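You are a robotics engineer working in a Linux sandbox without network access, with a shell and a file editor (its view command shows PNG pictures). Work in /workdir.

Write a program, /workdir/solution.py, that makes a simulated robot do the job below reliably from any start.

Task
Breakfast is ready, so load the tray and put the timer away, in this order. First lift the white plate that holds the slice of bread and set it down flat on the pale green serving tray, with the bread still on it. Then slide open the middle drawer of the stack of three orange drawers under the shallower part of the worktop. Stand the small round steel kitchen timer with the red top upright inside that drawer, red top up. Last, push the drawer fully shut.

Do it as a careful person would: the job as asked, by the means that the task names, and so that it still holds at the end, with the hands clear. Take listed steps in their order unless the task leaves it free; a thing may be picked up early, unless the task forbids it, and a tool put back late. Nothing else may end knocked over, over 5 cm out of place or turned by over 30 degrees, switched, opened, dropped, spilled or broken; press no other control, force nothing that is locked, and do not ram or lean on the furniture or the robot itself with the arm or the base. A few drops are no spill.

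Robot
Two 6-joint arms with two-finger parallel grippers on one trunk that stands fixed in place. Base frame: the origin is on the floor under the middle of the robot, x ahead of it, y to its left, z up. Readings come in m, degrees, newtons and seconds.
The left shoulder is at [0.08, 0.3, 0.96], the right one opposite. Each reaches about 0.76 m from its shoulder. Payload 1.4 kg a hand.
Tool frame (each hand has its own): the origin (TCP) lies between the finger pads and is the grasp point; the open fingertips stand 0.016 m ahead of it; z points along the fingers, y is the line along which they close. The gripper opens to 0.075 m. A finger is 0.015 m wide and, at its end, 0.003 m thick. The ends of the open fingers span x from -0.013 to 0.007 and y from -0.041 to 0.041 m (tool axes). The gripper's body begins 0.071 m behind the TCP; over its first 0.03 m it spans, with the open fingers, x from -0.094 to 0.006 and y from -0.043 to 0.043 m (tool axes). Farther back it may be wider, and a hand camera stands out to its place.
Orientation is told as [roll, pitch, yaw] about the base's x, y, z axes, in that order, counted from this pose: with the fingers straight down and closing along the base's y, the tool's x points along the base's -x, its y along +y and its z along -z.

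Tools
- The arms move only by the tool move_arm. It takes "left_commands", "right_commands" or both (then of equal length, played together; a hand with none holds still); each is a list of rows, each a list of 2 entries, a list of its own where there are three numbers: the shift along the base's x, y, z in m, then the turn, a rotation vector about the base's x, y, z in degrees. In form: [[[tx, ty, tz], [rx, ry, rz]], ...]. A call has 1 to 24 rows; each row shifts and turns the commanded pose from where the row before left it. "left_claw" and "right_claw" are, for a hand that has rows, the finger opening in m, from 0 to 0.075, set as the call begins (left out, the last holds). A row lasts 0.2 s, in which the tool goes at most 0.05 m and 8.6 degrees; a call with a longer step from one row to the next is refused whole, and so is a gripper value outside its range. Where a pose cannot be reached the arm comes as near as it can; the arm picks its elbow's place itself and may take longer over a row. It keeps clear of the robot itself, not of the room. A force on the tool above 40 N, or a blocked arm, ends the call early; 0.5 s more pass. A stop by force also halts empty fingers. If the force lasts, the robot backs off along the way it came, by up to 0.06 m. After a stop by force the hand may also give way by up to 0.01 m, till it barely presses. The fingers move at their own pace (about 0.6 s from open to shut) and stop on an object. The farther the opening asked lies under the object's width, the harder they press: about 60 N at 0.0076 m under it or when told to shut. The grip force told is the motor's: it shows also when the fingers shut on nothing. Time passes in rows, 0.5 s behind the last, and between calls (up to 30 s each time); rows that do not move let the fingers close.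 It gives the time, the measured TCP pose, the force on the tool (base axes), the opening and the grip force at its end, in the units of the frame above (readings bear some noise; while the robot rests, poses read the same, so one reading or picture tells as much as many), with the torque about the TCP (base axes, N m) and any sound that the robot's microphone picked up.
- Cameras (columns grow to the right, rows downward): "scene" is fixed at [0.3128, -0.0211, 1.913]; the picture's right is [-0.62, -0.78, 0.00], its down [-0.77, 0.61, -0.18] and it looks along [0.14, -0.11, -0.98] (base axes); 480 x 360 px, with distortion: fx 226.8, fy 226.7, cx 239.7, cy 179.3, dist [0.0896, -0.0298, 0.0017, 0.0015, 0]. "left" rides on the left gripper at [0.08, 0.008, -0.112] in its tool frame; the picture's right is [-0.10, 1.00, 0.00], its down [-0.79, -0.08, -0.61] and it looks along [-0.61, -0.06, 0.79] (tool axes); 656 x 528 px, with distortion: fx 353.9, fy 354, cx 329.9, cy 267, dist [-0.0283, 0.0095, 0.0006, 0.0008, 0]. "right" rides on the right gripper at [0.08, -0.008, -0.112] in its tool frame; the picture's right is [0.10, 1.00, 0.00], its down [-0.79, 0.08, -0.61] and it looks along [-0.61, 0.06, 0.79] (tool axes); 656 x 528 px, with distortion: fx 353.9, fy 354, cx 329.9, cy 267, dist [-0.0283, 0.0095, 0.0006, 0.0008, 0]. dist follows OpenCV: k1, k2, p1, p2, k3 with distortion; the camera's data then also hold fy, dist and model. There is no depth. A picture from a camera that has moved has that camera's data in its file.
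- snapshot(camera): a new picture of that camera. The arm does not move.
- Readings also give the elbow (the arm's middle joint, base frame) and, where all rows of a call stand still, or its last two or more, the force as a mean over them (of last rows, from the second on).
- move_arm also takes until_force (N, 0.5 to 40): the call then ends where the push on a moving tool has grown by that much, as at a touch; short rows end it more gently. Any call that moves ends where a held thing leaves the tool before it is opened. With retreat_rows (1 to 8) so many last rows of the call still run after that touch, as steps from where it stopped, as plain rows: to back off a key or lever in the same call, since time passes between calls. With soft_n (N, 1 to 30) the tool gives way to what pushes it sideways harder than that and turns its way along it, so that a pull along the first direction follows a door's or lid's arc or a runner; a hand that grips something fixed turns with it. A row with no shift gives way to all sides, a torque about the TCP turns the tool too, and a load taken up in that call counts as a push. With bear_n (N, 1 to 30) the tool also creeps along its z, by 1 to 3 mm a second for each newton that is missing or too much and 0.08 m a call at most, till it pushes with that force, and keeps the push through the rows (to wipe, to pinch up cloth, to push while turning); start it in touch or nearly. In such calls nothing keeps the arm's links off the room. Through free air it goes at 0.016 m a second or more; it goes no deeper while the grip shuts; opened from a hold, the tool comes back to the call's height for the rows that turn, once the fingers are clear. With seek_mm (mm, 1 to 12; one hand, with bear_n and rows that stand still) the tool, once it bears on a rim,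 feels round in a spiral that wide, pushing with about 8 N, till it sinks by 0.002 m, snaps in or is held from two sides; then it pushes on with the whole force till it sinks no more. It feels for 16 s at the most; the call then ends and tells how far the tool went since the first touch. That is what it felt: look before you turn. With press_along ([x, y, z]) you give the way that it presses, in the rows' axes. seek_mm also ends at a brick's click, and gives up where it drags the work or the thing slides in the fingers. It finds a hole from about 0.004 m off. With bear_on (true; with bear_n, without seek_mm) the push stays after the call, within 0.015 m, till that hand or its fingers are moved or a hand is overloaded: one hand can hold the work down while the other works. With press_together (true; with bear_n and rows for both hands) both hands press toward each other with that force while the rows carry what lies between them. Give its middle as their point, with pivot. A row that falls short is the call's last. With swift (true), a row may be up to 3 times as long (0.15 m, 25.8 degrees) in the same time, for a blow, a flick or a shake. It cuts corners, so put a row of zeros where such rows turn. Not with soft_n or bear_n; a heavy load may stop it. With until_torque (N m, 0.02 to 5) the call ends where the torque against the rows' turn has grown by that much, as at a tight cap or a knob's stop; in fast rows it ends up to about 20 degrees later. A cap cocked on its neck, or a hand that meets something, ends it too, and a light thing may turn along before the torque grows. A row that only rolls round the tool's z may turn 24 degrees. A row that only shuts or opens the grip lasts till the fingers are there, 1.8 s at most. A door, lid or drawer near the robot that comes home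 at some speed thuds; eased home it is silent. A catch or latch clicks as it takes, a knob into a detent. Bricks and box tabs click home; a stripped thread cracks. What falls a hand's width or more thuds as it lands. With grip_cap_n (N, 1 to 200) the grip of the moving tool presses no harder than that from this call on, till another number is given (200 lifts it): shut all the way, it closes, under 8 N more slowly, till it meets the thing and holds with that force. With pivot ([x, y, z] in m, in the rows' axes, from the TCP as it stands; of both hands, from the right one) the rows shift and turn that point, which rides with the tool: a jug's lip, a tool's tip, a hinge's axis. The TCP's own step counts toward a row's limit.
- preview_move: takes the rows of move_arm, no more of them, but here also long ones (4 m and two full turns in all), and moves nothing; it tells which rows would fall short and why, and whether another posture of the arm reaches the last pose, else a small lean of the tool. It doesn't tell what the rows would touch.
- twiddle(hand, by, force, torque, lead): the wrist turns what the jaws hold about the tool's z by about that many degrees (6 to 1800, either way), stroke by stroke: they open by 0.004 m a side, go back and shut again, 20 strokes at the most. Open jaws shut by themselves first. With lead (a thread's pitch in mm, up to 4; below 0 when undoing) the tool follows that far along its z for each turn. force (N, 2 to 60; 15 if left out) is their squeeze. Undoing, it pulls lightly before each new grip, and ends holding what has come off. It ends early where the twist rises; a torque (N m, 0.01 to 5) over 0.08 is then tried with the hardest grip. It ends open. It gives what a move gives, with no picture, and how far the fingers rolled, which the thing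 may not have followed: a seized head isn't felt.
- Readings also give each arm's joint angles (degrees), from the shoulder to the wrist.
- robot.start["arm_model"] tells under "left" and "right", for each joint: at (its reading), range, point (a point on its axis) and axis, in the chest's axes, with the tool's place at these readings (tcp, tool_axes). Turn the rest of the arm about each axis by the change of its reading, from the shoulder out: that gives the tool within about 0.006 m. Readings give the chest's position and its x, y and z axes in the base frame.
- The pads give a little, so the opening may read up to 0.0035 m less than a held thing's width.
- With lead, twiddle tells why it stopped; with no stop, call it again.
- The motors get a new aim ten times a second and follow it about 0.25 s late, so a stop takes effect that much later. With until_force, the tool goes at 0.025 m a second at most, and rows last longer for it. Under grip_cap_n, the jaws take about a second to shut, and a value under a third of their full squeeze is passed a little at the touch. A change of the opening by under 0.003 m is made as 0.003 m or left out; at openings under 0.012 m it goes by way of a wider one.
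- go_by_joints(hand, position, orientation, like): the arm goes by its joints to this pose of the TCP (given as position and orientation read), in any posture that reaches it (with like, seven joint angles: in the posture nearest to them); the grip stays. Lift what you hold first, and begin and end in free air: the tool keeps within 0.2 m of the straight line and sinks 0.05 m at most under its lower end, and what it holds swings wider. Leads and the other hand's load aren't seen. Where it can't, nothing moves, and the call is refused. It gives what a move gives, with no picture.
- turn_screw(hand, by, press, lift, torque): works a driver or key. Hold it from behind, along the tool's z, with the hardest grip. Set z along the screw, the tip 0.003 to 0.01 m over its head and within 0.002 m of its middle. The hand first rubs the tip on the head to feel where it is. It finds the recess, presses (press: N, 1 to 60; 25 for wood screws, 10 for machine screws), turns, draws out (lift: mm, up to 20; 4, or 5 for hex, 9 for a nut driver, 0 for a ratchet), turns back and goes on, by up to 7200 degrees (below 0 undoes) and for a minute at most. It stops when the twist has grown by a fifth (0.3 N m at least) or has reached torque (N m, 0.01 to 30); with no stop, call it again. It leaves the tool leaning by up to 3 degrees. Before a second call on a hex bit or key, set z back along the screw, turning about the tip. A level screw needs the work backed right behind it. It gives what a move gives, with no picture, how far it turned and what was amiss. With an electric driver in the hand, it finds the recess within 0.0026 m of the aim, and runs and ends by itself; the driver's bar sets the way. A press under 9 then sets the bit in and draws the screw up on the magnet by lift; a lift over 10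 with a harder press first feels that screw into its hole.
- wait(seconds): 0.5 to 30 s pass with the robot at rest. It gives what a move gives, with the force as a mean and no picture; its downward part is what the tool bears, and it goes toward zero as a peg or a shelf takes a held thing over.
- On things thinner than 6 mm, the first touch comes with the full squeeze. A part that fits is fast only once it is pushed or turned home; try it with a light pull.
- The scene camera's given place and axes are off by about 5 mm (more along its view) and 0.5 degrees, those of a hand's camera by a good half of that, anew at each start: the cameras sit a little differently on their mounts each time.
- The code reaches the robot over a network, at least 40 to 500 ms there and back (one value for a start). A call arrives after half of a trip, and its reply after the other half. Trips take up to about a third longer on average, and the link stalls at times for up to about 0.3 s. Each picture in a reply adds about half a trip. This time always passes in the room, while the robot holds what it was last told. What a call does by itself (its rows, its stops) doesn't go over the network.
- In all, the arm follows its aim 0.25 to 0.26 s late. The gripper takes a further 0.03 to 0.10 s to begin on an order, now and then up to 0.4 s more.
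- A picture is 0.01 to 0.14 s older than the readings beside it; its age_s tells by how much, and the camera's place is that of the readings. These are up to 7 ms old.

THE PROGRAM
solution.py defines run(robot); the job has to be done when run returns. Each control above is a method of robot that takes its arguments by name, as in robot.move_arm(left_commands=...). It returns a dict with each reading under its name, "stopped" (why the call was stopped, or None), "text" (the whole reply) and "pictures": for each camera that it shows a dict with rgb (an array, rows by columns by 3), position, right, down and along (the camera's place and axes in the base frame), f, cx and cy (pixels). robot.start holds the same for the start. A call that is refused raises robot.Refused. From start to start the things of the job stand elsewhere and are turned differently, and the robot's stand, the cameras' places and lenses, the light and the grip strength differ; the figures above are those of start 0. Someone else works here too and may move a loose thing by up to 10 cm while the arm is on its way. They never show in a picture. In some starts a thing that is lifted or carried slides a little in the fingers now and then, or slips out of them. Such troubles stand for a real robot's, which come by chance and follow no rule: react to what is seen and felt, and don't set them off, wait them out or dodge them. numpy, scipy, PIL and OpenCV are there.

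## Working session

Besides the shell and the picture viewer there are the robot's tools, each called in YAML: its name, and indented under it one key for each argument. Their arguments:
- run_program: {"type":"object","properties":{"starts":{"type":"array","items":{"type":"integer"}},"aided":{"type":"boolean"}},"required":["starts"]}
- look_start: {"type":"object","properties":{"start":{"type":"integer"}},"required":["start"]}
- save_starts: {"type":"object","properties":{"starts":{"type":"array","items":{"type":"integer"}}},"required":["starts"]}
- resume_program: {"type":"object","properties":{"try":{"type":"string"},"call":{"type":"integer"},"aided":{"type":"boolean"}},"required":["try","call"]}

Start 0 reads:
t: 0.0
left_position: [0.3966, 0.303, 0.8865]
left_orientation: [0.5, 0.1, 0.0]
left_wrist_force: [0.7, 0.0, 0.9]
left_torque: [0.03, -0.01, -0.02]
left_width: 0.075
left_grasp_force: 0.0
left_joint angles: [-0.2, 26.7, 0.0, 93.0, 60.4, 90.5, -0.2]
left_elbow: [0.198, 0.3011, 1.196]
right_position: [0.3951, -0.3032, 0.8859]
right_orientation: [-0.4, 0.4, 0.0]
right_wrist_force: [0.2, 0.0, -0.6]
right_torque: [0.01, 0.01, 0.0]
right_width: 0.075
right_grasp_force: 0.2
right_joint angles: [-0.3, 26.7, 0.0, 93.2, 60.5, 90.4, -0.3]
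right_elbow: [0.1979, -0.301, 1.1962]
chest position: [-0.0001, -0.0001, 0.9599]
chest axes: [[1.0, 0.0, 0.0], [0.0, 1.0, 0.0], [0.0, 0.0, 1.0]]
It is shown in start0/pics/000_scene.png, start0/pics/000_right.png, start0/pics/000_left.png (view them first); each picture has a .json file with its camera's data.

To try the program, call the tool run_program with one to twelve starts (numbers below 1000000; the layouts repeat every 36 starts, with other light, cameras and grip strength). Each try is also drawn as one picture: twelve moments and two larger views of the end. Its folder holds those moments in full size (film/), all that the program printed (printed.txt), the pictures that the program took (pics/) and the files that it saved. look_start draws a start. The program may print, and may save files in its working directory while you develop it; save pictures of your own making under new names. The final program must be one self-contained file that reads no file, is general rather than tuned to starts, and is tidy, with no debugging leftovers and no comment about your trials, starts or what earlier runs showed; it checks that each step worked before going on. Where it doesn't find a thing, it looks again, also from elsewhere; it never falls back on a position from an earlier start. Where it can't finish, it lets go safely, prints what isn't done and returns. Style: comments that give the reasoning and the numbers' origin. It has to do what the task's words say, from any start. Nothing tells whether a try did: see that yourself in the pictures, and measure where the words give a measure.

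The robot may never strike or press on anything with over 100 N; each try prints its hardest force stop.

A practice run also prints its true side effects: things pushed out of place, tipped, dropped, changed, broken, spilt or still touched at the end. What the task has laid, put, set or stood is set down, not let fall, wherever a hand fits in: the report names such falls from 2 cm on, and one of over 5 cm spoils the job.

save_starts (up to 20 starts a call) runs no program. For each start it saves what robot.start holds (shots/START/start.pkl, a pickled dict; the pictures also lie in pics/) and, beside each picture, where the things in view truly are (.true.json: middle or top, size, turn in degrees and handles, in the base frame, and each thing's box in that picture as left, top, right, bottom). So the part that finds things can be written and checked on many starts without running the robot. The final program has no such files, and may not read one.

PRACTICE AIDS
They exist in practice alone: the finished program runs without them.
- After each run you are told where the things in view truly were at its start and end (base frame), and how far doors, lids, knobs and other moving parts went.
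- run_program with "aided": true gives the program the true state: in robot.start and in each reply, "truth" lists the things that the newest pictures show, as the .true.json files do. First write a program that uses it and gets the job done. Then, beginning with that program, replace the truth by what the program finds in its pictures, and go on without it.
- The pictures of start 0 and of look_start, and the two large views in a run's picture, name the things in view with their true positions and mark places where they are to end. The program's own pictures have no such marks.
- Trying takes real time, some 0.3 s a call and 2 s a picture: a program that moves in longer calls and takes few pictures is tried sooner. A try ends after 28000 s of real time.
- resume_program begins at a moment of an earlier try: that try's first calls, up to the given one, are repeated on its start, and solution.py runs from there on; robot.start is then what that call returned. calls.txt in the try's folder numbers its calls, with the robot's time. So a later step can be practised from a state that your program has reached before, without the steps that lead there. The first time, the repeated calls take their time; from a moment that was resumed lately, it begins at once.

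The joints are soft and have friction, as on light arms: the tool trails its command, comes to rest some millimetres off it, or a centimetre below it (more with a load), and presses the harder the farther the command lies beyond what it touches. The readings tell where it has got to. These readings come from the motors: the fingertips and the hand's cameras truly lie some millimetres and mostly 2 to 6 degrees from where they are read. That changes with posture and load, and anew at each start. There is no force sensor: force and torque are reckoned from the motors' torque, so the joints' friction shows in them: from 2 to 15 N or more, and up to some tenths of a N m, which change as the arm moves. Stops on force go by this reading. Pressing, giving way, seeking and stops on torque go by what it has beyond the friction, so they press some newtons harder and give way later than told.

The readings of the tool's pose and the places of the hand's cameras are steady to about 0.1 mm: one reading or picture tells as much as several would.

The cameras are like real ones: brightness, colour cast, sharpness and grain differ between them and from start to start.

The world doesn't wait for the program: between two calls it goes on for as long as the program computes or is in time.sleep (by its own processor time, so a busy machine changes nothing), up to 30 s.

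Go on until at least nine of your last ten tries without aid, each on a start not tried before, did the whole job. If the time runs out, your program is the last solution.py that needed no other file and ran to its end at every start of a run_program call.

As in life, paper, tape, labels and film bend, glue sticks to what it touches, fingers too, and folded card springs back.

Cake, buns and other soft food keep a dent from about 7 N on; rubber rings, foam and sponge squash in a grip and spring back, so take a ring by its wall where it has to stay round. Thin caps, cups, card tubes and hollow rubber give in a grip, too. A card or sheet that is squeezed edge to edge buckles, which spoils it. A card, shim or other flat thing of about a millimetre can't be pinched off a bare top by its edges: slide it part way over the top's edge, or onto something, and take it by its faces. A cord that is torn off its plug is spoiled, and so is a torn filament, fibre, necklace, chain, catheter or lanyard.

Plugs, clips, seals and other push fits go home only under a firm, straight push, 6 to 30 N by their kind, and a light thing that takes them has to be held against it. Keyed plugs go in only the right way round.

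```bash
cd /workdir; ls -laR . | head -50; cat start0/pics/*.json; nproc; python3 -c "import cv2, scipy, numpy; print(cv2.__version__, scipy.__version__, numpy.__version__)"
```

```text
.:
total 16
drwxr-xr-x  4 agent agent 4096 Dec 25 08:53 .
drwxr-xr-x 22 root  root  4096 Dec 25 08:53 ..
drwxr-xr-x  2 agent agent 4096 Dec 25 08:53 pics
drwxr-xr-x  3 agent agent 4096 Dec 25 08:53 start0

./pics:
total 8
drwxr-xr-x 2 agent agent 4096 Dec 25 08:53 .
drwxr-xr-x 4 agent agent 4096 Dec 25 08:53 ..

./start0:
total 12
drwxr-xr-x 3 agent agent 4096 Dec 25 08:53 .
drwxr-xr-x 4 agent agent 4096 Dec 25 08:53 ..
drwxr-xr-x 2 agent agent 4096 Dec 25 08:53 pics

./start0/pics:
total 1260
drwxr-xr-x 2 agent agent   4096 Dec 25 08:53 .
drwxr-xr-x 3 agent agent   4096 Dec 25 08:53 ..
-rw-r--r-- 1 agent agent    277 Jan  1  1970 000_left.json
-rw-r--r-- 1 agent agent 494583 Jan  1  1970 000_left.png
-rw-r--r-- 1 agent agent    277 Jan  1  1970 000_right.json
-rw-r--r-- 1 agent agent 467924 Jan  1  1970 000_right.png
-rw-r--r-- 1 agent agent    274 Jan  1  1970 000_scene.json
-rw-r--r-- 1 agent agent 302232 Jan  1  1970 000_scene.png
{"position": [0.3167, 0.3097, 0.9992], "right": [0.0958, 0.9954, 0.0079], "down": [0.7872, -0.0806, 0.6114], "along": [0.6092, -0.0524, -0.7913], "f": 353.9, "cx": 329.9, "cy": 267.0, "fy": 354.0, "dist": [-0.0283, 0.0095, 0.0006, 0.0008, 0], "model": "radial", "age_s": 0.043}{"position": [0.3161, -0.3111, 0.9973], "right": [-0.0988, 0.9951, -0.0071], "down": [0.7904, 0.0828, 0.607], "along": [0.6046, 0.0543, -0.7947], "f": 353.9, "cx": 329.9, "cy": 267.0, "fy": 354.0, "dist": [-0.0283, 0.0095, 0.0006, 0.0008, 0], "model": "radial", "age_s": 0.036}{"position": [0.3128, -0.0211, 1.913], "right": [-0.6221, -0.783, 0.0], "down": [-0.7704, 0.6121, -0.178], "along":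 [0.1394, -0.1108, -0.984], "f": 226.8, "cx": 239.7, "cy": 179.3, "fy": 226.7, "dist": [0.0896, -0.0298, 0.0017, 0.0015, 0], "model": "radial", "age_s": 0.064}2
4.12.0 1.16.1 2.3.5
```

View /workdir/start0/pics/000_scene.png

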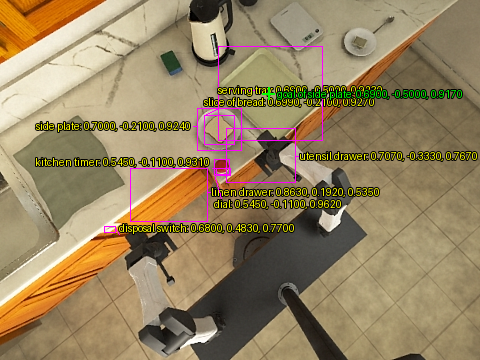

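View /workdir/start0/pics/000_right.png

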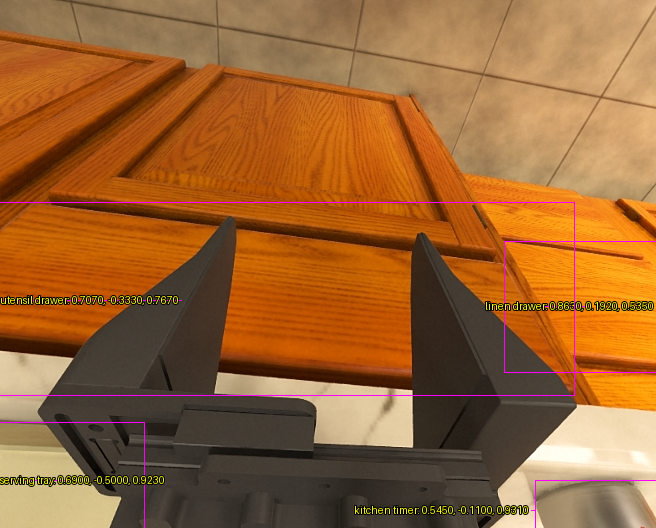

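View /workdir/start0/pics/000_left.png

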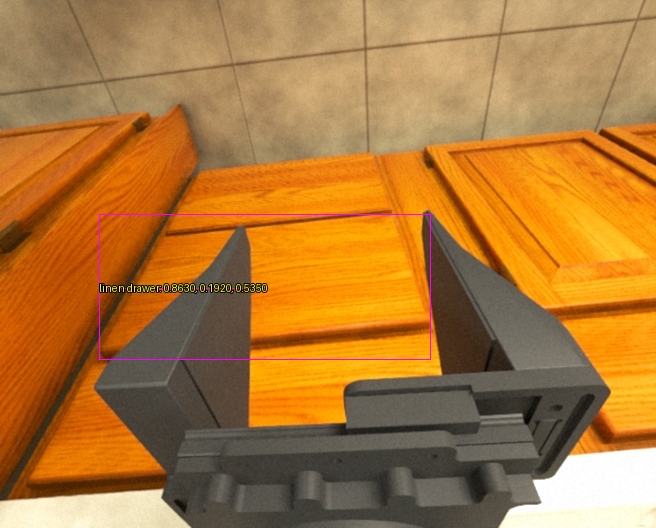

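save_starts:
  starts: [0,1,2,3,4,5,6,7,8,9,10,11,12,13,14,15,16,17,18,19]

```text
shots/0: start.pkl, pics/000_scene.true.json, pics/000_right.true.json, pics/000_left.true.json
shots/1: start.pkl, pics/000_scene.true.json, pics/000_right.true.json, pics/000_left.true.json
shots/2: start.pkl, pics/000_scene.true.json, pics/000_right.true.json, pics/000_left.true.json
shots/3: start.pkl, pics/000_scene.true.json, pics/000_right.true.json, pics/000_left.true.json
shots/4: start.pkl, pics/000_scene.true.json, pics/000_right.true.json, pics/000_left.true.json
shots/5: start.pkl, pics/000_scene.true.json, pics/000_right.true.json, pics/000_left.true.json
shots/6: start.pkl, pics/000_scene.true.json, pics/000_right.true.json, pics/000_left.true.json
shots/7: start.pkl, pics/000_scene.true.json, pics/000_right.true.json, pics/000_left.true.json
shots/8: start.pkl, pics/000_scene.true.json, pics/000_right.true.json, pics/000_left.true.json
shots/9: start.pkl, pics/000_scene.true.json, pics/000_right.true.json, pics/000_left.true.json
shots/10: start.pkl, pics/000_scene.true.json, pics/000_right.true.json, pics/000_left.true.json
shots/11: start.pkl, pics/000_scene.true.json, pics/000_right.true.json, pics/000_left.true.json
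shots/12: start.pkl, pics/000_scene.true.json, pics/000_right.true.json, pics/000_left.true.json
shots/13: start.pkl, pics/000_scene.true.json, pics/000_right.true.json, pics/000_left.true.json
shots/14: start.pkl, pics/000_scene.true.json, pics/000_right.true.json, pics/000_left.true.json
shots/15: start.pkl, pics/000_scene.true.json, pics/000_right.true.json, pics/000_left.true.json
shots/16: start.pkl, pics/000_scene.true.json, pics/000_right.true.json, pics/000_left.true.json
shots/17: start.pkl, pics/000_scene.true.json, pics/000_right.true.json, pics/000_left.true.json
shots/18: start.pkl, pics/000_scene.true.json, pics/000_right.true.json, pics/000_left.true.json
shots/19: start.pkl, pics/000_scene.true.json, pics/000_right.true.json, pics/000_left.true.json
```

look_start:
  start: 1

```text
t: 0.0
left_position: [0.309, 0.3002, 0.8904]
left_orientation: [0.7, -0.9, -0.7]
left_wrist_force: [0.1, 0.7, 0.2]
left_torque: [-0.02, 0.02, 0.02]
left_width: 0.0749
left_grasp_force: 0.1
left_joint angles: [0.5, 7.4, 0.0, 117.5, 54.3, 90.7, -0.2]
left_elbow: [0.1142, 0.3002, 1.222]
right_position: [0.4013, -0.3035, 0.8885]
right_orientation: [-0.7, -1.3, -0.1]
right_wrist_force: [0.1, 0.5, -0.2]
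right_torque: [-0.01, 0.01, 0.01]
right_width: 0.0749
right_grasp_force: 0.0
right_joint angles: [-0.2, 26.2, 0.0, 93.0, 59.5, 90.7, -0.2]
right_elbow: [0.1971, -0.2999, 1.197]
chest position: [0.0, -0.0, 0.96]
chest axes: [[1.0, 0.0, 0.0], [0.0, 1.0, 0.0], [0.0, 0.0, 1.0]]
pictures: runs/002_start1/pics/000_scene.png, runs/002_start1/pics/000_right.png, runs/002_start1/pics/000_left.png
```

save_starts:
  starts: [20,21,22,23,24,25,26,27,28,29,30,31,32,33,34,35]

```text
shots/20: start.pkl, pics/000_scene.true.json, pics/000_right.true.json, pics/000_left.true.json
shots/21: start.pkl, pics/000_scene.true.json, pics/000_right.true.json, pics/000_left.true.json
shots/22: start.pkl, pics/000_scene.true.json, pics/000_right.true.json, pics/000_left.true.json
shots/23: start.pkl, pics/000_scene.true.json, pics/000_right.true.json, pics/000_left.true.json
shots/24: start.pkl, pics/000_scene.true.json, pics/000_right.true.json, pics/000_left.true.json
shots/25: start.pkl, pics/000_scene.true.json, pics/000_right.true.json, pics/000_left.true.json
shots/26: start.pkl, pics/000_scene.true.json, pics/000_right.true.json, pics/000_left.true.json
shots/27: start.pkl, pics/000_scene.true.json, pics/000_right.true.json, pics/000_left.true.json
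shots/28: start.pkl, pics/000_scene.true.json, pics/000_right.true.json, pics/000_left.true.json
shots/29: start.pkl, pics/000_scene.true.json, pics/000_right.true.json, pics/000_left.true.json
shots/30: start.pkl, pics/000_scene.true.json, pics/000_right.true.json, pics/000_left.true.json
shots/31: start.pkl, pics/000_scene.true.json, pics/000_right.true.json, pics/000_left.true.json
shots/32: start.pkl, pics/000_scene.true.json, pics/000_right.true.json, pics/000_left.true.json
shots/33: start.pkl, pics/000_scene.true.json, pics/000_right.true.json, pics/000_left.true.json
shots/34: start.pkl, pics/000_scene.true.json, pics/000_right.true.json, pics/000_left.true.json
shots/35: start.pkl, pics/000_scene.true.json, pics/000_right.true.json, pics/000_left.true.json
```

```bash
cd /workdir; ls shots/0 shots/0/pics; for c in scene left right; do cat shots/0/pics/000_$c.true.json; echo; done; python3 -c "
import pickle
s=pickle.load(open('shots/0/start.pkl','rb'))
for k,v in s.items():
    if k=='pictures':
        for c,p in v.items(): print(c,{a:(b if a!='rgb' else b.shape) for a,b in p.items()})
    else: print(k,repr(v))
"
```

```text
shots/0:
pics
start.pkl

shots/0/pics:
000_left.json
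000_left.png
000_left.true.json
000_right.json
000_right.png
000_right.true.json
000_scene.json
000_scene.png
000_scene.true.json
{"time_s": 0.0, "things": [{"name": "side plate", "centre": [0.7, -0.21, 0.924], "size": [0.2, 0.197, 0.02], "yaw": -90.0, "tilt": 0, "foot_top_z": [0.914, 0.934], "box": [197, 108, 241, 150]}, {"name": "serving tray", "top": [0.69, -0.5, 0.917], "size": [0.36, 0.27], "yaw": 6.0}, {"name": "linen drawer", "centre": [0.863, 0.192, 0.535], "handles": [[0.678, 0.192, 0.692]], "moves": "slides", "axis": [-1.0, 0.0, 0.0], "now": 0.0, "shut_open": [0.0, 0.4], "box": [130, 168, 207, 221]}, {"name": "kitchen timer", "centre": [0.545, -0.11, 0.931], "size": [0.062, 0.062, 0.034], "yaw": -90.0, "tilt": 0, "foot_top_z": [0.914, 0.948], "box": [216, 168, 230, 175]}, {"name": "dial", "centre": [0.545, -0.11, 0.962], "moves": "turns", "axis": [0.0, 0.0, -1.0], "pivot": [0.545, -0.11, 0.953], "now": 0.0, "shut_open": [0.0, 355.0], "box": [214, 159, 229, 174]}, {"name": "slice of bread", "centre": [0.699, -0.21, 0.927], "corners": [[0.751, -0.254, 0.924], [0.741, -0.157, 0.927], [0.64, -0.175, 0.931], [0.655, -0.263, 0.923]], "top_z": 0.933, "box": [204, 115, 234, 144]}, {"name": "utensil drawer", "centre": [0.707, -0.333, 0.767], "handles": [[0.52, -0.333, 0.856]], "moves": "slides", "axis": [-1.0, 0.0, 0.0], "now": 0.0, "shut_open": [0.0, 0.4], "box": [226, 128, 295, 182]}, {"name": "disposal switch", "centre": [0.68, 0.483, 0.77], "handles": [[0.674, 0.483, 0.787]], "moves": "turns", "axis": [0.0, 1.0, 0.0], "pivot": [0.682, 0.483, 0.77], "now": -7.0, "shut_open": [-7.0, 7.0], "box": [104, 226, 115, 232]}, {"name": "serving tray", "centre": [0.69, -0.5, 0.923], "size": [0.405, 0.312, 0.019], "yaw": 5.0, "tilt": 0, "foot_top_z": [0.914, 0.933], "box": [218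, 46, 322, 140]}]}
{"time_s": 0.0, "things": [{"name": "side plate", "centre": [0.7, -0.21, 0.924], "size": [0.2, 0.197, 0.02], "yaw": -90.0, "tilt": 0, "foot_top_z": [0.914, 0.934]}, {"name": "serving tray", "top": [0.69, -0.5, 0.917], "size": [0.36, 0.27], "yaw": 6.0}, {"name": "linen drawer", "centre": [0.863, 0.192, 0.535], "handles": [[0.678, 0.192, 0.692]], "moves": "slides", "axis": [-1.0, 0.0, 0.0], "now": 0.0, "shut_open": [0.0, 0.4], "box": [99, 214, 430, 359]}, {"name": "kitchen timer", "centre": [0.545, -0.11, 0.931], "size": [0.062, 0.062, 0.034], "yaw": -90.0, "tilt": 0, "foot_top_z": [0.914, 0.948]}, {"name": "dial", "centre": [0.545, -0.11, 0.962], "moves": "turns", "axis": [0.0, 0.0, -1.0], "pivot": [0.545, -0.11, 0.953], "now": 0.0, "shut_open": [0.0, 355.0]}, {"name": "slice of bread", "centre": [0.699, -0.21, 0.927], "corners": [[0.751, -0.254, 0.924], [0.741, -0.157, 0.927], [0.64, -0.175, 0.931], [0.655, -0.263, 0.923]], "top_z": 0.933}, {"name": "utensil drawer", "centre": [0.707, -0.333, 0.767], "handles": [[0.52, -0.333, 0.856]], "moves": "slides", "axis": [-1.0, 0.0, 0.0], "now": 0.0, "shut_open": [0.0, 0.4]}, {"name": "disposal switch", "centre": [0.68, 0.483, 0.77], "handles": [[0.674, 0.483, 0.787]], "moves": "turns", "axis": [0.0, 1.0, 0.0], "pivot": [0.682, 0.483, 0.77], "now": -7.0, "shut_open": [-7.0, 7.0]}, {"name": "serving tray", "centre": [0.69, -0.5, 0.923], "size": [0.405, 0.312, 0.019], "yaw": 5.0, "tilt": 0, "foot_top_z": [0.914, 0.933]}]}
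{"time_s": 0.0, "things": [{"name": "side plate", "centre": [0.7, -0.21, 0.924], "size": [0.2, 0.197, 0.02], "yaw": -90.0, "tilt": 0, "foot_top_z": [0.914, 0.934]}, {"name": "serving tray", "top": [0.69, -0.5, 0.917], "size": [0.36, 0.27], "yaw": 6.0}, {"name": "linen drawer", "centre": [0.863, 0.192, 0.535], "handles": [[0.678, 0.192, 0.692]], "moves": "slides", "axis": [-1.0, 0.0, 0.0], "now": 0.0, "shut_open": [0.0, 0.4], "box": [504, 241, 666, 372]}, {"name": "kitchen timer", "centre": [0.545, -0.11, 0.931], "size": [0.062, 0.062, 0.034], "yaw": -90.0, "tilt": 0, "foot_top_z": [0.914, 0.948], "box": [535, 480, 666, 538]}, {"name": "dial", "centre": [0.545, -0.11, 0.962], "moves": "turns", "axis": [0.0, 0.0, -1.0], "pivot": [0.545, -0.11, 0.953], "now": 0.0, "shut_open": [0.0, 355.0]}, {"name": "slice of bread", "centre": [0.699, -0.21, 0.927], "corners": [[0.751, -0.254, 0.924], [0.741, -0.157, 0.927], [0.64, -0.175, 0.931], [0.655, -0.263, 0.923]], "top_z": 0.933}, {"name": "utensil drawer", "centre": [0.707, -0.333, 0.767], "handles": [[0.52, -0.333, 0.856]], "moves": "slides", "axis": [-1.0, 0.0, 0.0], "now": 0.0, "shut_open": [0.0, 0.4], "box": [-5, 202, 574, 395]}, {"name": "disposal switch", "centre": [0.68, 0.483, 0.77], "handles": [[0.674, 0.483, 0.787]], "moves": "turns", "axis": [0.0, 1.0, 0.0], "pivot": [0.682, 0.483, 0.77], "now": -7.0, "shut_open": [-7.0, 7.0]}, {"name": "serving tray", "centre": [0.69, -0.5, 0.923], "size": [0.405, 0.312, 0.019], "yaw": 5.0, "tilt": 0, "foot_top_z": [0.914, 0.933], "box": [-4, 422, 144, 537]}]}
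stopped None
text 't: 0.0\nleft_position: [0.3966, 0.303, 0.8865]\nleft_orientation: [0.5, 0.1, 0.0]\nleft_wrist_force: [0.7, 0.0, 0.9]\nleft_torque: [0.03, -0.01, -0.02]\nleft_width: 0.075\nleft_grasp_force: 0.0\nleft_joint angles: [-0.2, 26.7, 0.0, 93.0, 60.4, 90.5, -0.2]\nleft_elbow: [0.198, 0.3011, 1.196]\nright_position: [0.3951, -0.3032, 0.8859]\nright_orientation: [-0.4, 0.4, 0.0]\nright_wrist_force: [0.2, 0.0, -0.6]\nright_torque: [0.01, 0.01, 0.0]\nright_width: 0.075\nright_grasp_force: 0.2\nright_joint angles: [-0.3, 26.7, 0.0, 93.2, 60.5, 90.4, -0.3]\nright_elbow: [0.1979, -0.301, 1.1962]\nchest position: [-0.0001, -0.0001, 0.9599]\nchest axes: [[1.0, 0.0, 0.0], [0.0, 1.0, 0.0], [0.0, 0.0, 1.0]]'
t 0.0
left_position [0.3966, 0.303, 0.8865]
left_orientation [0.5, 0.1, 0.0]
left_wrist_force [0.7, 0.0, 0.9]
left_torque [0.03, -0.01, -0.02]
left_width 0.075
left_grasp_force 0.0
left_joint angles [-0.2, 26.7, 0.0, 93.0, 60.4, 90.5, -0.2]
left_elbow [0.198, 0.3011, 1.196]
right_position [0.3951, -0.3032, 0.8859]
right_orientation [-0.4, 0.4, 0.0]
right_wrist_force [0.2, 0.0, -0.6]
right_torque [0.01, 0.01, 0.0]
right_width 0.075
right_grasp_force 0.2
right_joint angles [-0.3, 26.7, 0.0, 93.2, 60.5, 90.4, -0.3]
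right_elbow [0.1979, -0.301, 1.1962]
chest position [-0.0001, -0.0001, 0.9599]
chest axes [[1.0, 0.0, 0.0], [0.0, 1.0, 0.0], [0.0, 0.0, 1.0]]
scene {'position': array([ 0.3128, -0.0211,  1.913 ]), 'right': array([-0.6221, -0.783 ,  0.    ]), 'down': array([-0.7704,  0.6121, -0.178 ]), 'along': array([ 0.1394, -0.1108, -0.984 ]), 'f': 226.8, 'cx': 239.7, 'cy': 179.3, 'fy': 226.7, 'dist': array([ 0.0896, -0.0298,  0.0017,  0.0015,  0.    ]), 'model': 'radial', 'age_s': 0.064, 'rgb': (360, 480, 3)}
right {'position': array([ 0.3161, -0.3111,  0.9973]), 'right': array([-0.0988,  0.9951, -0.0071]), 'down': array([0.7904, 0.0828, 0.607 ]), 'along': array([ 0.6046,  0.0543, -0.7947]), 'f': 353.9, 'cx': 329.9, 'cy': 267.0, 'fy': 354.0, 'dist': array([-0.0283,  0.0095,  0.0006,  0.0008,  0.    ]), 'model': 'radial', 'age_s': 0.036, 'rgb': (528, 656, 3)}
left {'position': array([0.3167, 0.3097, 0.9992]), 'right': array([0.0958, 0.9954, 0.0079]), 'down': array([ 0.7872, -0.0806,  0.6114]), 'along': array([ 0.6092, -0.0524, -0.7913]), 'f': 353.9, 'cx': 329.9, 'cy': 267.0, 'fy': 354.0, 'dist': array([-0.0283,  0.0095,  0.0006,  0.0008,  0.    ]), 'model': 'radial', 'age_s': 0.043, 'rgb': (528, 656, 3)}
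arm_model {'left': {'at': [-0.24, 26.65, 0.0, 93.04, 60.37, 90.47, -0.2], 'range': [[-148.0, 173.0], [-88.0, 118.0], [0.0, 0.0], [2.0, 175.0], [-88.0, 88.0], [2.0, 178.0], [-118.0, 118.0]], 'point': [[0.06, 0.3, -0.0409], [0.08, 0.3001, 0.0], [0.08, 0.3001, 0.0], [0.1984, 0.3006, 0.236], [0.441, 0.3016, 0.1667], [0.4804, 0.3018, 0.0927], [0.4409, 0.3019, 0.0574]], 'axis': [[0.0, 0.0, -1.0], [-0.0043, 1.0, 0.0], [0.0, 0.0, 0.0], [-0.0043, 1.0, 0.0], [-0.0043, 1.0, 0.0], [1.0, 0.0043, -0.0011], [0.0011, -0.0082, 1.0]], 'slides': [False, False, False, False, False, False, False], 'tcp': [0.3967, 0.303, -0.0735], 'tool_axes': [[-1.0, -0.0007, 0.0011], [-0.0007, 1.0, 0.0082], [-0.0011, 0.0082, -1.0]]}, 'right': {'at': [-0.28, 26.66, 0.0, 93.24, 60.48, 90.42, -0.31], 'range': [[-148.0, 173.0], [-88.0, 118.0], [0.0, 0.0], [2.0, 175.0], [-88.0, 88.0], [2.0, 178.0], [-118.0, 118.0]], 'point': [[0.06, -0.3, -0.0409], [0.08, -0.3001, 0.0], [0.08, -0.3001, 0.0], [0.1985, -0.3007, 0.2359], [0.4408, -0.3019, 0.1658], [0.4798, -0.3021, 0.0916], [0.44, -0.3021, 0.0565]], 'axis': [[0.0, 0.0, 1.0], [0.005, 1.0, 0.0], [0.0, 0.0, 0.0], [0.005, 1.0, 0.0], [0.005, 1.0, 0.0], [-1.0, 0.005, 0.0067], [-0.0067, -0.0072, -1.0]], 'slides': [False, False, False, False, False, False, False], 'tcp': [0.3951, -0.3031, -0.0742], 'tool_axes': [[-1.0, -0.0004, 0.0067], [-0.0005, 1.0, -0.0072], [-0.0067, -0.0072, -1.0]]}}
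```

```bash
cd /workdir; cat > tab.py <<'E'
import json,pickle,sys
for i in range(36):
    t=json.load(open(f'shots/{i}/pics/000_scene.true.json'))['things']
    s=pickle.load(open(f'shots/{i}/start.pkl','rb'))
    d={}
    for x in t: d.setdefault(x['name'],[]).append(x)
    def g(n,k='centre',j=0):
        return d[n][j].get(k) if n in d else None
    print(i,'pl',g('side plate'),g('side plate','size'),'tray',g('serving tray','top'),g('serving tray','yaw'),g('serving tray','size'),'tim',g('kitchen timer'),'h',g('linen drawer','handles'),g('linen drawer','axis'))
    print('      L',s['left_position'],'R',s['right_position'],'cam',s['pictures']['scene']['position'],s['pictures']['scene']['f'], [n for n in d if n not in('side plate','serving tray','kitchen timer','linen drawer','dial','slice of bread')])
E
python3 tab.py
python3 -c "
from PIL import Image
for k in range(3):
    im=Image.new('RGB',(480*4,360*3))
    for i in range(12):
        im.paste(Image.open(f'shots/{k*12+i}/pics/000_scene.png'),(480*(i%4),360*(i//4)))
    im.save(f'pics/m{k}.png')
"
```

```text
0 pl [0.7, -0.21, 0.924] [0.2, 0.197, 0.02] tray [0.69, -0.5, 0.917] 6.0 [0.36, 0.27] tim [0.545, -0.11, 0.931] h [[0.678, 0.192, 0.692]] [-1.0, 0.0, 0.0]
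      L [0.3966, 0.303, 0.8865] R [0.3951, -0.3032, 0.8859] cam [ 0.3128 -0.0211  1.913 ] 226.8 ['utensil drawer', 'disposal switch']
1 pl [0.65, 0.14, 0.924] [0.2, 0.197, 0.02] tray [0.689, -0.156, 0.917] -178.0 [0.36, 0.27] tim [0.495, 0.24, 0.931] h [[0.628, 0.542, 0.692]] [-1.0, 0.0, 0.0]
      L [0.309, 0.3002, 0.8904] R [0.4013, -0.3035, 0.8885] cam [0.2002 0.2538 1.8875] 246.8 ['tea drawer', 'saucer', 'tea bag', 'utensil drawer']
2 pl [0.75, -0.06, 0.924] [0.2, 0.197, 0.02] tray [0.775, -0.344, 0.917] -1.0 [0.36, 0.27] tim [0.595, 0.04, 0.931] h [[0.728, 0.342, 0.692]] [-1.0, 0.0, 0.0]
      L [0.3977, 0.3002, 0.8856] R [0.397, -0.3007, 0.8848] cam [ 0.2162 -0.1281  1.8563] 372.5 ['utensil drawer']
3 pl [0.417, -0.502, 0.924] [0.2, 0.197, 0.02] tray [0.24, -0.735, 0.917] -43.0 [0.36, 0.27] tim [0.378, -0.322, 0.931] h [[0.686, -0.202, 0.692]] [-0.71, 0.71, 0.0]
      L [0.397, 0.3026, 0.8847] R [0.4845, -0.1978, 0.8745] cam [ 0.6984 -0.3735  2.2804] 458.1 ['cutlery drawer']
4 pl [0.65, -0.26, 0.924] [0.2, 0.197, 0.02] tray [0.643, -0.574, 0.917] 5.0 [0.36, 0.27] tim [0.495, -0.16, 0.931] h [[0.628, 0.142, 0.692]] [-1.0, 0.0, 0.0]
      L [0.3975, 0.2999, 0.8869] R [0.398, -0.2979, 0.8856] cam [ 0.3253 -0.1998  1.9345] 291.6 ['disposal switch', 'utensil drawer']
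5 pl [0.75, -0.06, 0.924] [0.2, 0.197, 0.02] tray [0.75, -0.387, 0.917] 8.0 [0.36, 0.27] tim [0.595, 0.04, 0.931] h [[0.728, 0.342, 0.692]] [-1.0, 0.0, 0.0]
      L [0.3968, 0.2989, 0.8848] R [0.3971, -0.2991, 0.8845] cam [0.3176 0.0694 1.9086] 235.0 ['utensil drawer']
6 pl [0.7, -0.11, 0.924] [0.2, 0.197, 0.02] tray [0.712, -0.417, 0.917] 172.0 [0.36, 0.27] tim [0.545, -0.01, 0.931] h [[0.678, 0.292, 0.692]] [-1.0, 0.0, 0.0]
      L [0.3981, 0.2972, 0.8859] R [0.399, -0.2988, 0.8846] cam [ 0.0785 -0.2419  2.2018] 474.2 ['utensil drawer', 'disposal switch']
7 pl [0.65, -0.16, 0.924] [0.2, 0.197, 0.02] tray [0.661, -0.475, 0.917] -173.0 [0.36, 0.27] tim [0.495, -0.06, 0.931] h [[0.628, 0.242, 0.692]] [-1.0, 0.0, 0.0]
      L [0.3967, 0.3019, 0.8849] R [0.3055, -0.3023, 0.8844] cam [ 0.1871 -0.2112  1.8953] 357.9 ['disposal switch', 'utensil drawer', 'cutlery drawer']
8 pl [0.65, -0.26, 0.924] [0.2, 0.197, 0.02] tray [0.662, -0.571, 0.917] 1.0 [0.36, 0.27] tim [0.495, -0.16, 0.931] h [[0.628, 0.142, 0.692]] [-1.0, 0.0, 0.0]
      L [0.3986, 0.2995, 0.8861] R [0.3979, -0.3026, 0.8858] cam [ 0.2061 -0.397   1.8818] 306.8 ['disposal switch', 'utensil drawer']
9 pl [0.65, -0.16, 0.924] [0.2, 0.197, 0.02] tray [0.622, -0.48, 0.917] -7.0 [0.36, 0.27] tim [0.495, -0.06, 0.931] h [[0.628, 0.242, 0.692]] [-1.0, 0.0, 0.0]
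      L [0.3968, 0.2997, 0.8859] R [0.3065, -0.298, 0.8846] cam [ 0.2378 -0.2971  1.8997] 315.7 ['disposal switch', 'utensil drawer', 'cutlery drawer']
10 pl [0.65, -0.26, 0.924] [0.2, 0.197, 0.02] tray [0.65, -0.574, 0.917] -6.0 [0.36, 0.27] tim [0.495, -0.16, 0.931] h [[0.628, 0.142, 0.692]] [-1.0, 0.0, 0.0]
      L [0.3986, 0.2979, 0.8878] R [0.3981, -0.3028, 0.886] cam [ 0.1647 -0.1942  1.89  ] 336.5 ['utensil drawer']
11 pl [0.65, -0.26, 0.924] [0.2, 0.197, 0.02] tray [0.683, -0.543, 0.917] -175.0 [0.36, 0.27] tim [0.495, -0.16, 0.931] h [[0.628, 0.142, 0.692]] [-1.0, 0.0, 0.0]
      L [0.3993, 0.298, 0.8871] R [0.3988, -0.3025, 0.8859] cam [ 0.0641 -0.4536  2.1951] 423.6 ['disposal switch', 'utensil drawer']
12 pl [0.65, -0.21, 0.924] [0.2, 0.197, 0.02] tray [0.63, -0.555, 0.917] -5.0 [0.36, 0.27] tim [0.495, -0.11, 0.931] h [[0.628, 0.192, 0.692]] [-1.0, 0.0, 0.0]
      L [0.3959, 0.3033, 0.8882] R [0.3989, -0.303, 0.8862] cam [0.2039 0.0964 1.8779] 218.9 ['utensil drawer', 'disposal switch']
13 pl [0.7, -0.21, 0.924] [0.2, 0.197, 0.02] tray [0.711, -0.534, 0.917] 13.0 [0.36, 0.27] tim [0.545, -0.11, 0.931] h [[0.678, 0.192, 0.692]] [-1.0, 0.0, 0.0]
      L [0.3932, 0.3005, 0.8906] R [0.395, -0.2997, 0.8843] cam [ 0.6265 -0.3043  1.9537] 217.0 ['utensil drawer']
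14 pl [0.65, -0.21, 0.924] [0.2, 0.197, 0.02] tray [0.656, -0.503, 0.917] -177.0 [0.36, 0.27] tim [0.495, -0.11, 0.931] h [[0.628, 0.192, 0.692]] [-1.0, 0.0, 0.0]
      L [0.397, 0.3037, 0.8847] R [0.3067, -0.2999, 0.8842] cam [ 0.2523 -0.0943  1.9149] 268.4 ['utensil drawer', 'cutlery drawer']
15 pl [0.75, -0.06, 0.924] [0.2, 0.197, 0.02] tray [0.719, -0.346, 0.917] 179.0 [0.36, 0.27] tim [0.595, 0.04, 0.931] h [[0.728, 0.342, 0.692]] [-1.0, 0.0, 0.0]
      L [0.3971, 0.2986, 0.8849] R [0.3968, -0.2973, 0.8843] cam [0.2053 0.4033 2.1823] 409.7 ['utensil drawer']
16 pl [0.65, -0.26, 0.924] [0.2, 0.197, 0.02] tray [0.665, -0.558, 0.917] -5.0 [0.36, 0.27] tim [0.495, -0.16, 0.931] h [[0.628, 0.142, 0.692]] [-1.0, 0.0, 0.0]
      L [0.3962, 0.3002, 0.8864] R [0.3945, -0.2972, 0.8856] cam [ 0.1976 -0.4541  1.8606] 298.9 ['disposal switch', 'utensil drawer']
17 pl [0.65, -0.26, 0.924] [0.2, 0.197, 0.02] tray [0.652, -0.61, 0.917] -178.0 [0.36, 0.27] tim [0.495, -0.16, 0.931] h [[0.628, 0.142, 0.692]] [-1.0, 0.0, 0.0]
      L [0.3977, 0.2993, 0.8871] R [0.3991, -0.2981, 0.8859] cam [0.2803 0.082  1.8887] 214.9 ['disposal switch', 'utensil drawer']
18 pl [0.65, -0.26, 0.924] [0.2, 0.197, 0.02] tray [0.671, -0.617, 0.917] 4.0 [0.36, 0.27] tim [0.495, -0.16, 0.931] h [[0.628, 0.142, 0.692]] [-1.0, 0.0, 0.0]
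      L [0.3975, 0.2993, 0.8862] R [0.3969, -0.2967, 0.8858] cam [ 0.4579 -0.1496  1.9597] 294.1 ['utensil drawer']
19 pl [0.65, -0.16, 0.924] [0.2, 0.197, 0.02] tray [0.627, -0.48, 0.917] -5.0 [0.36, 0.27] tim [0.495, -0.06, 0.931] h [[0.628, 0.242, 0.692]] [-1.0, 0.0, 0.0]
      L [0.3938, 0.3003, 0.8882] R [0.3059, -0.301, 0.8845] cam [ 0.2112 -0.1113  1.9086] 292.3 ['disposal switch', 'utensil drawer', 'cutlery drawer']
20 pl [0.6, -0.26, 0.924] [0.2, 0.197, 0.02] tray [0.634, -0.606, 0.917] 5.0 [0.36, 0.27] tim [0.445, -0.16, 0.931] h [[0.578, 0.142, 0.692]] [-1.0, 0.0, 0.0]
      L [0.3965, 0.301, 0.8847] R [0.3062, -0.3, 0.8842] cam [ 0.4101 -0.3547  1.9503] 329.1 ['utensil drawer', 'cutlery drawer']
21 pl [0.65, -0.26, 0.924] [0.2, 0.197, 0.02] tray [0.675, -0.554, 0.917] -174.0 [0.36, 0.27] tim [0.495, -0.16, 0.931] h [[0.628, 0.142, 0.692]] [-1.0, 0.0, 0.0]
      L [0.3992, 0.3001, 0.8863] R [0.3987, -0.3027, 0.886] cam [ 0.2268 -0.1514  1.9076] 316.7 ['utensil drawer']
22 pl [0.65, -0.26, 0.924] [0.2, 0.197, 0.02] tray [0.692, -0.573, 0.917] -179.0 [0.36, 0.27] tim [0.495, -0.16, 0.931] h [[0.628, 0.142, 0.692]] [-1.0, 0.0, 0.0]
      L [0.3929, 0.2977, 0.8897] R [0.3981, -0.2995, 0.8856] cam [ 0.0553 -0.1495  2.2199] 474.2 ['utensil drawer']
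23 pl [0.65, -0.26, 0.924] [0.2, 0.197, 0.02] tray [0.629, -0.538, 0.917] 0.0 [0.36, 0.27] tim [0.495, -0.16, 0.931] h [[0.628, 0.142, 0.692]] [-1.0, 0.0, 0.0]
      L [0.3981, 0.297, 0.889] R [0.4008, -0.3011, 0.8877] cam [ 0.6494 -0.2599  1.9422] 282.0 ['utensil drawer']
24 pl [0.7, -0.01, 0.924] [0.2, 0.197, 0.02] tray [0.717, -0.342, 0.917] -170.0 [0.36, 0.27] tim [0.545, 0.09, 0.931] h [[0.678, 0.392, 0.692]] [-1.0, 0.0, 0.0]
      L [0.4002, 0.2997, 0.8857] R [0.398, -0.3029, 0.8845] cam [ 0.4863 -0.0991  1.9486] 355.2 ['utensil drawer']
25 pl [0.65, -0.26, 0.924] [0.2, 0.197, 0.02] tray [0.687, -0.54, 0.917] -2.0 [0.36, 0.27] tim [0.495, -0.16, 0.931] h [[0.628, 0.142, 0.692]] [-1.0, 0.0, 0.0]
      L [0.3966, 0.3002, 0.8856] R [0.3962, -0.2973, 0.8855] cam [ 0.2913 -0.0853  1.9185] 242.2 ['disposal switch', 'utensil drawer']
26 pl [0.65, -0.26, 0.924] [0.2, 0.197, 0.02] tray [0.685, -0.561, 0.917] 2.0 [0.36, 0.27] tim [0.495, -0.16, 0.931] h [[0.628, 0.142, 0.692]] [-1.0, 0.0, 0.0]
      L [0.3951, 0.3031, 0.8907] R [0.3979, -0.2999, 0.8856] cam [ 0.1849 -0.237   1.8933] 364.9 ['disposal switch', 'utensil drawer']
27 pl [0.65, -0.26, 0.924] [0.2, 0.197, 0.02] tray [0.672, -0.579, 0.917] -2.0 [0.36, 0.27] tim [0.495, -0.16, 0.931] h [[0.628, 0.142, 0.692]] [-1.0, 0.0, 0.0]
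      L [0.3975, 0.3028, 0.8861] R [0.3962, -0.3031, 0.8856] cam [ 0.1214 -0.255   1.8708] 353.2 ['disposal switch', 'utensil drawer']
28 pl [0.65, -0.26, 0.924] [0.2, 0.197, 0.02] tray [0.653, -0.562, 0.917] 5.0 [0.36, 0.27] tim [0.495, -0.16, 0.931] h [[0.628, 0.142, 0.692]] [-1.0, 0.0, 0.0]
      L [0.3977, 0.3009, 0.8866] R [0.3984, -0.3001, 0.8857] cam [ 0.0461 -0.4136  2.1999] 433.5 ['disposal switch', 'utensil drawer']
29 pl [0.65, -0.26, 0.924] [0.2, 0.197, 0.02] tray [0.671, -0.58, 0.917] 4.0 [0.36, 0.27] tim [0.495, -0.16, 0.931] h [[0.628, 0.142, 0.692]] [-1.0, 0.0, 0.0]
      L [0.3963, 0.3035, 0.8871] R [0.3986, -0.3028, 0.8859] cam [ 0.1782 -0.083   2.255 ] 361.4 ['disposal switch', 'utensil drawer']
30 pl [0.65, -0.21, 0.924] [0.2, 0.197, 0.02] tray [0.643, -0.531, 0.917] -11.0 [0.36, 0.27] tim [0.495, -0.11, 0.931] h [[0.628, 0.192, 0.692]] [-1.0, 0.0, 0.0]
      L [0.3979, 0.2995, 0.8861] R [0.3075, -0.2976, 0.8848] cam [0.1352 0.007  2.2424] 337.1 ['disposal switch', 'utensil drawer', 'cutlery drawer']
31 pl [0.75, -0.16, 0.924] [0.2, 0.197, 0.02] tray [0.747, -0.472, 0.917] -7.0 [0.36, 0.27] tim [0.595, -0.06, 0.931] h [[0.728, 0.242, 0.692]] [-1.0, 0.0, 0.0]
      L [0.3978, 0.3012, 0.8857] R [0.397, -0.2991, 0.8846] cam [ 0.3507 -0.0288  1.9173] 233.2 ['utensil drawer', 'disposal switch']
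32 pl [0.65, -0.26, 0.924] [0.2, 0.197, 0.02] tray [0.608, -0.566, 0.917] 178.0 [0.36, 0.27] tim [0.495, -0.16, 0.931] h [[0.628, 0.142, 0.692]] [-1.0, 0.0, 0.0]
      L [0.398, 0.3, 0.8869] R [0.3987, -0.3007, 0.8857] cam [ 0.26   -0.251   1.9154] 360.2 ['disposal switch', 'utensil drawer']
33 pl [0.65, -0.26, 0.924] [0.2, 0.197, 0.02] tray [0.674, -0.569, 0.917] -1.0 [0.36, 0.27] tim [0.495, -0.16, 0.931] h [[0.628, 0.142, 0.692]] [-1.0, 0.0, 0.0]
      L [0.398, 0.2991, 0.8863] R [0.3979, -0.2984, 0.8855] cam [ 0.2405 -0.2731  2.2701] 474.2 ['disposal switch', 'utensil drawer']
34 pl [0.65, -0.26, 0.924] [0.2, 0.197, 0.02] tray [0.694, -0.534, 0.917] 1.0 [0.36, 0.27] tim [0.495, -0.16, 0.931] h [[0.628, 0.142, 0.692]] [-1.0, 0.0, 0.0]
      L [0.3976, 0.2983, 0.8858] R [0.397, -0.3032, 0.8849] cam [ 0.2842 -0.1611  1.9198] 318.6 ['disposal switch', 'utensil drawer']
35 pl [0.65, -0.06, 0.924] [0.2, 0.197, 0.02] tray [0.687, -0.409, 0.917] 1.0 [0.36, 0.27] tim [0.495, 0.04, 0.931] h [[0.628, 0.342, 0.692]] [-1.0, 0.0, 0.0]
      L [0.3983, 0.2996, 0.8854] R [0.3053, -0.3022, 0.8842] cam [ 0.5878 -0.2439  1.9343] 256.3 ['utensil drawer', 'disposal switch', 'cutlery drawer']
```

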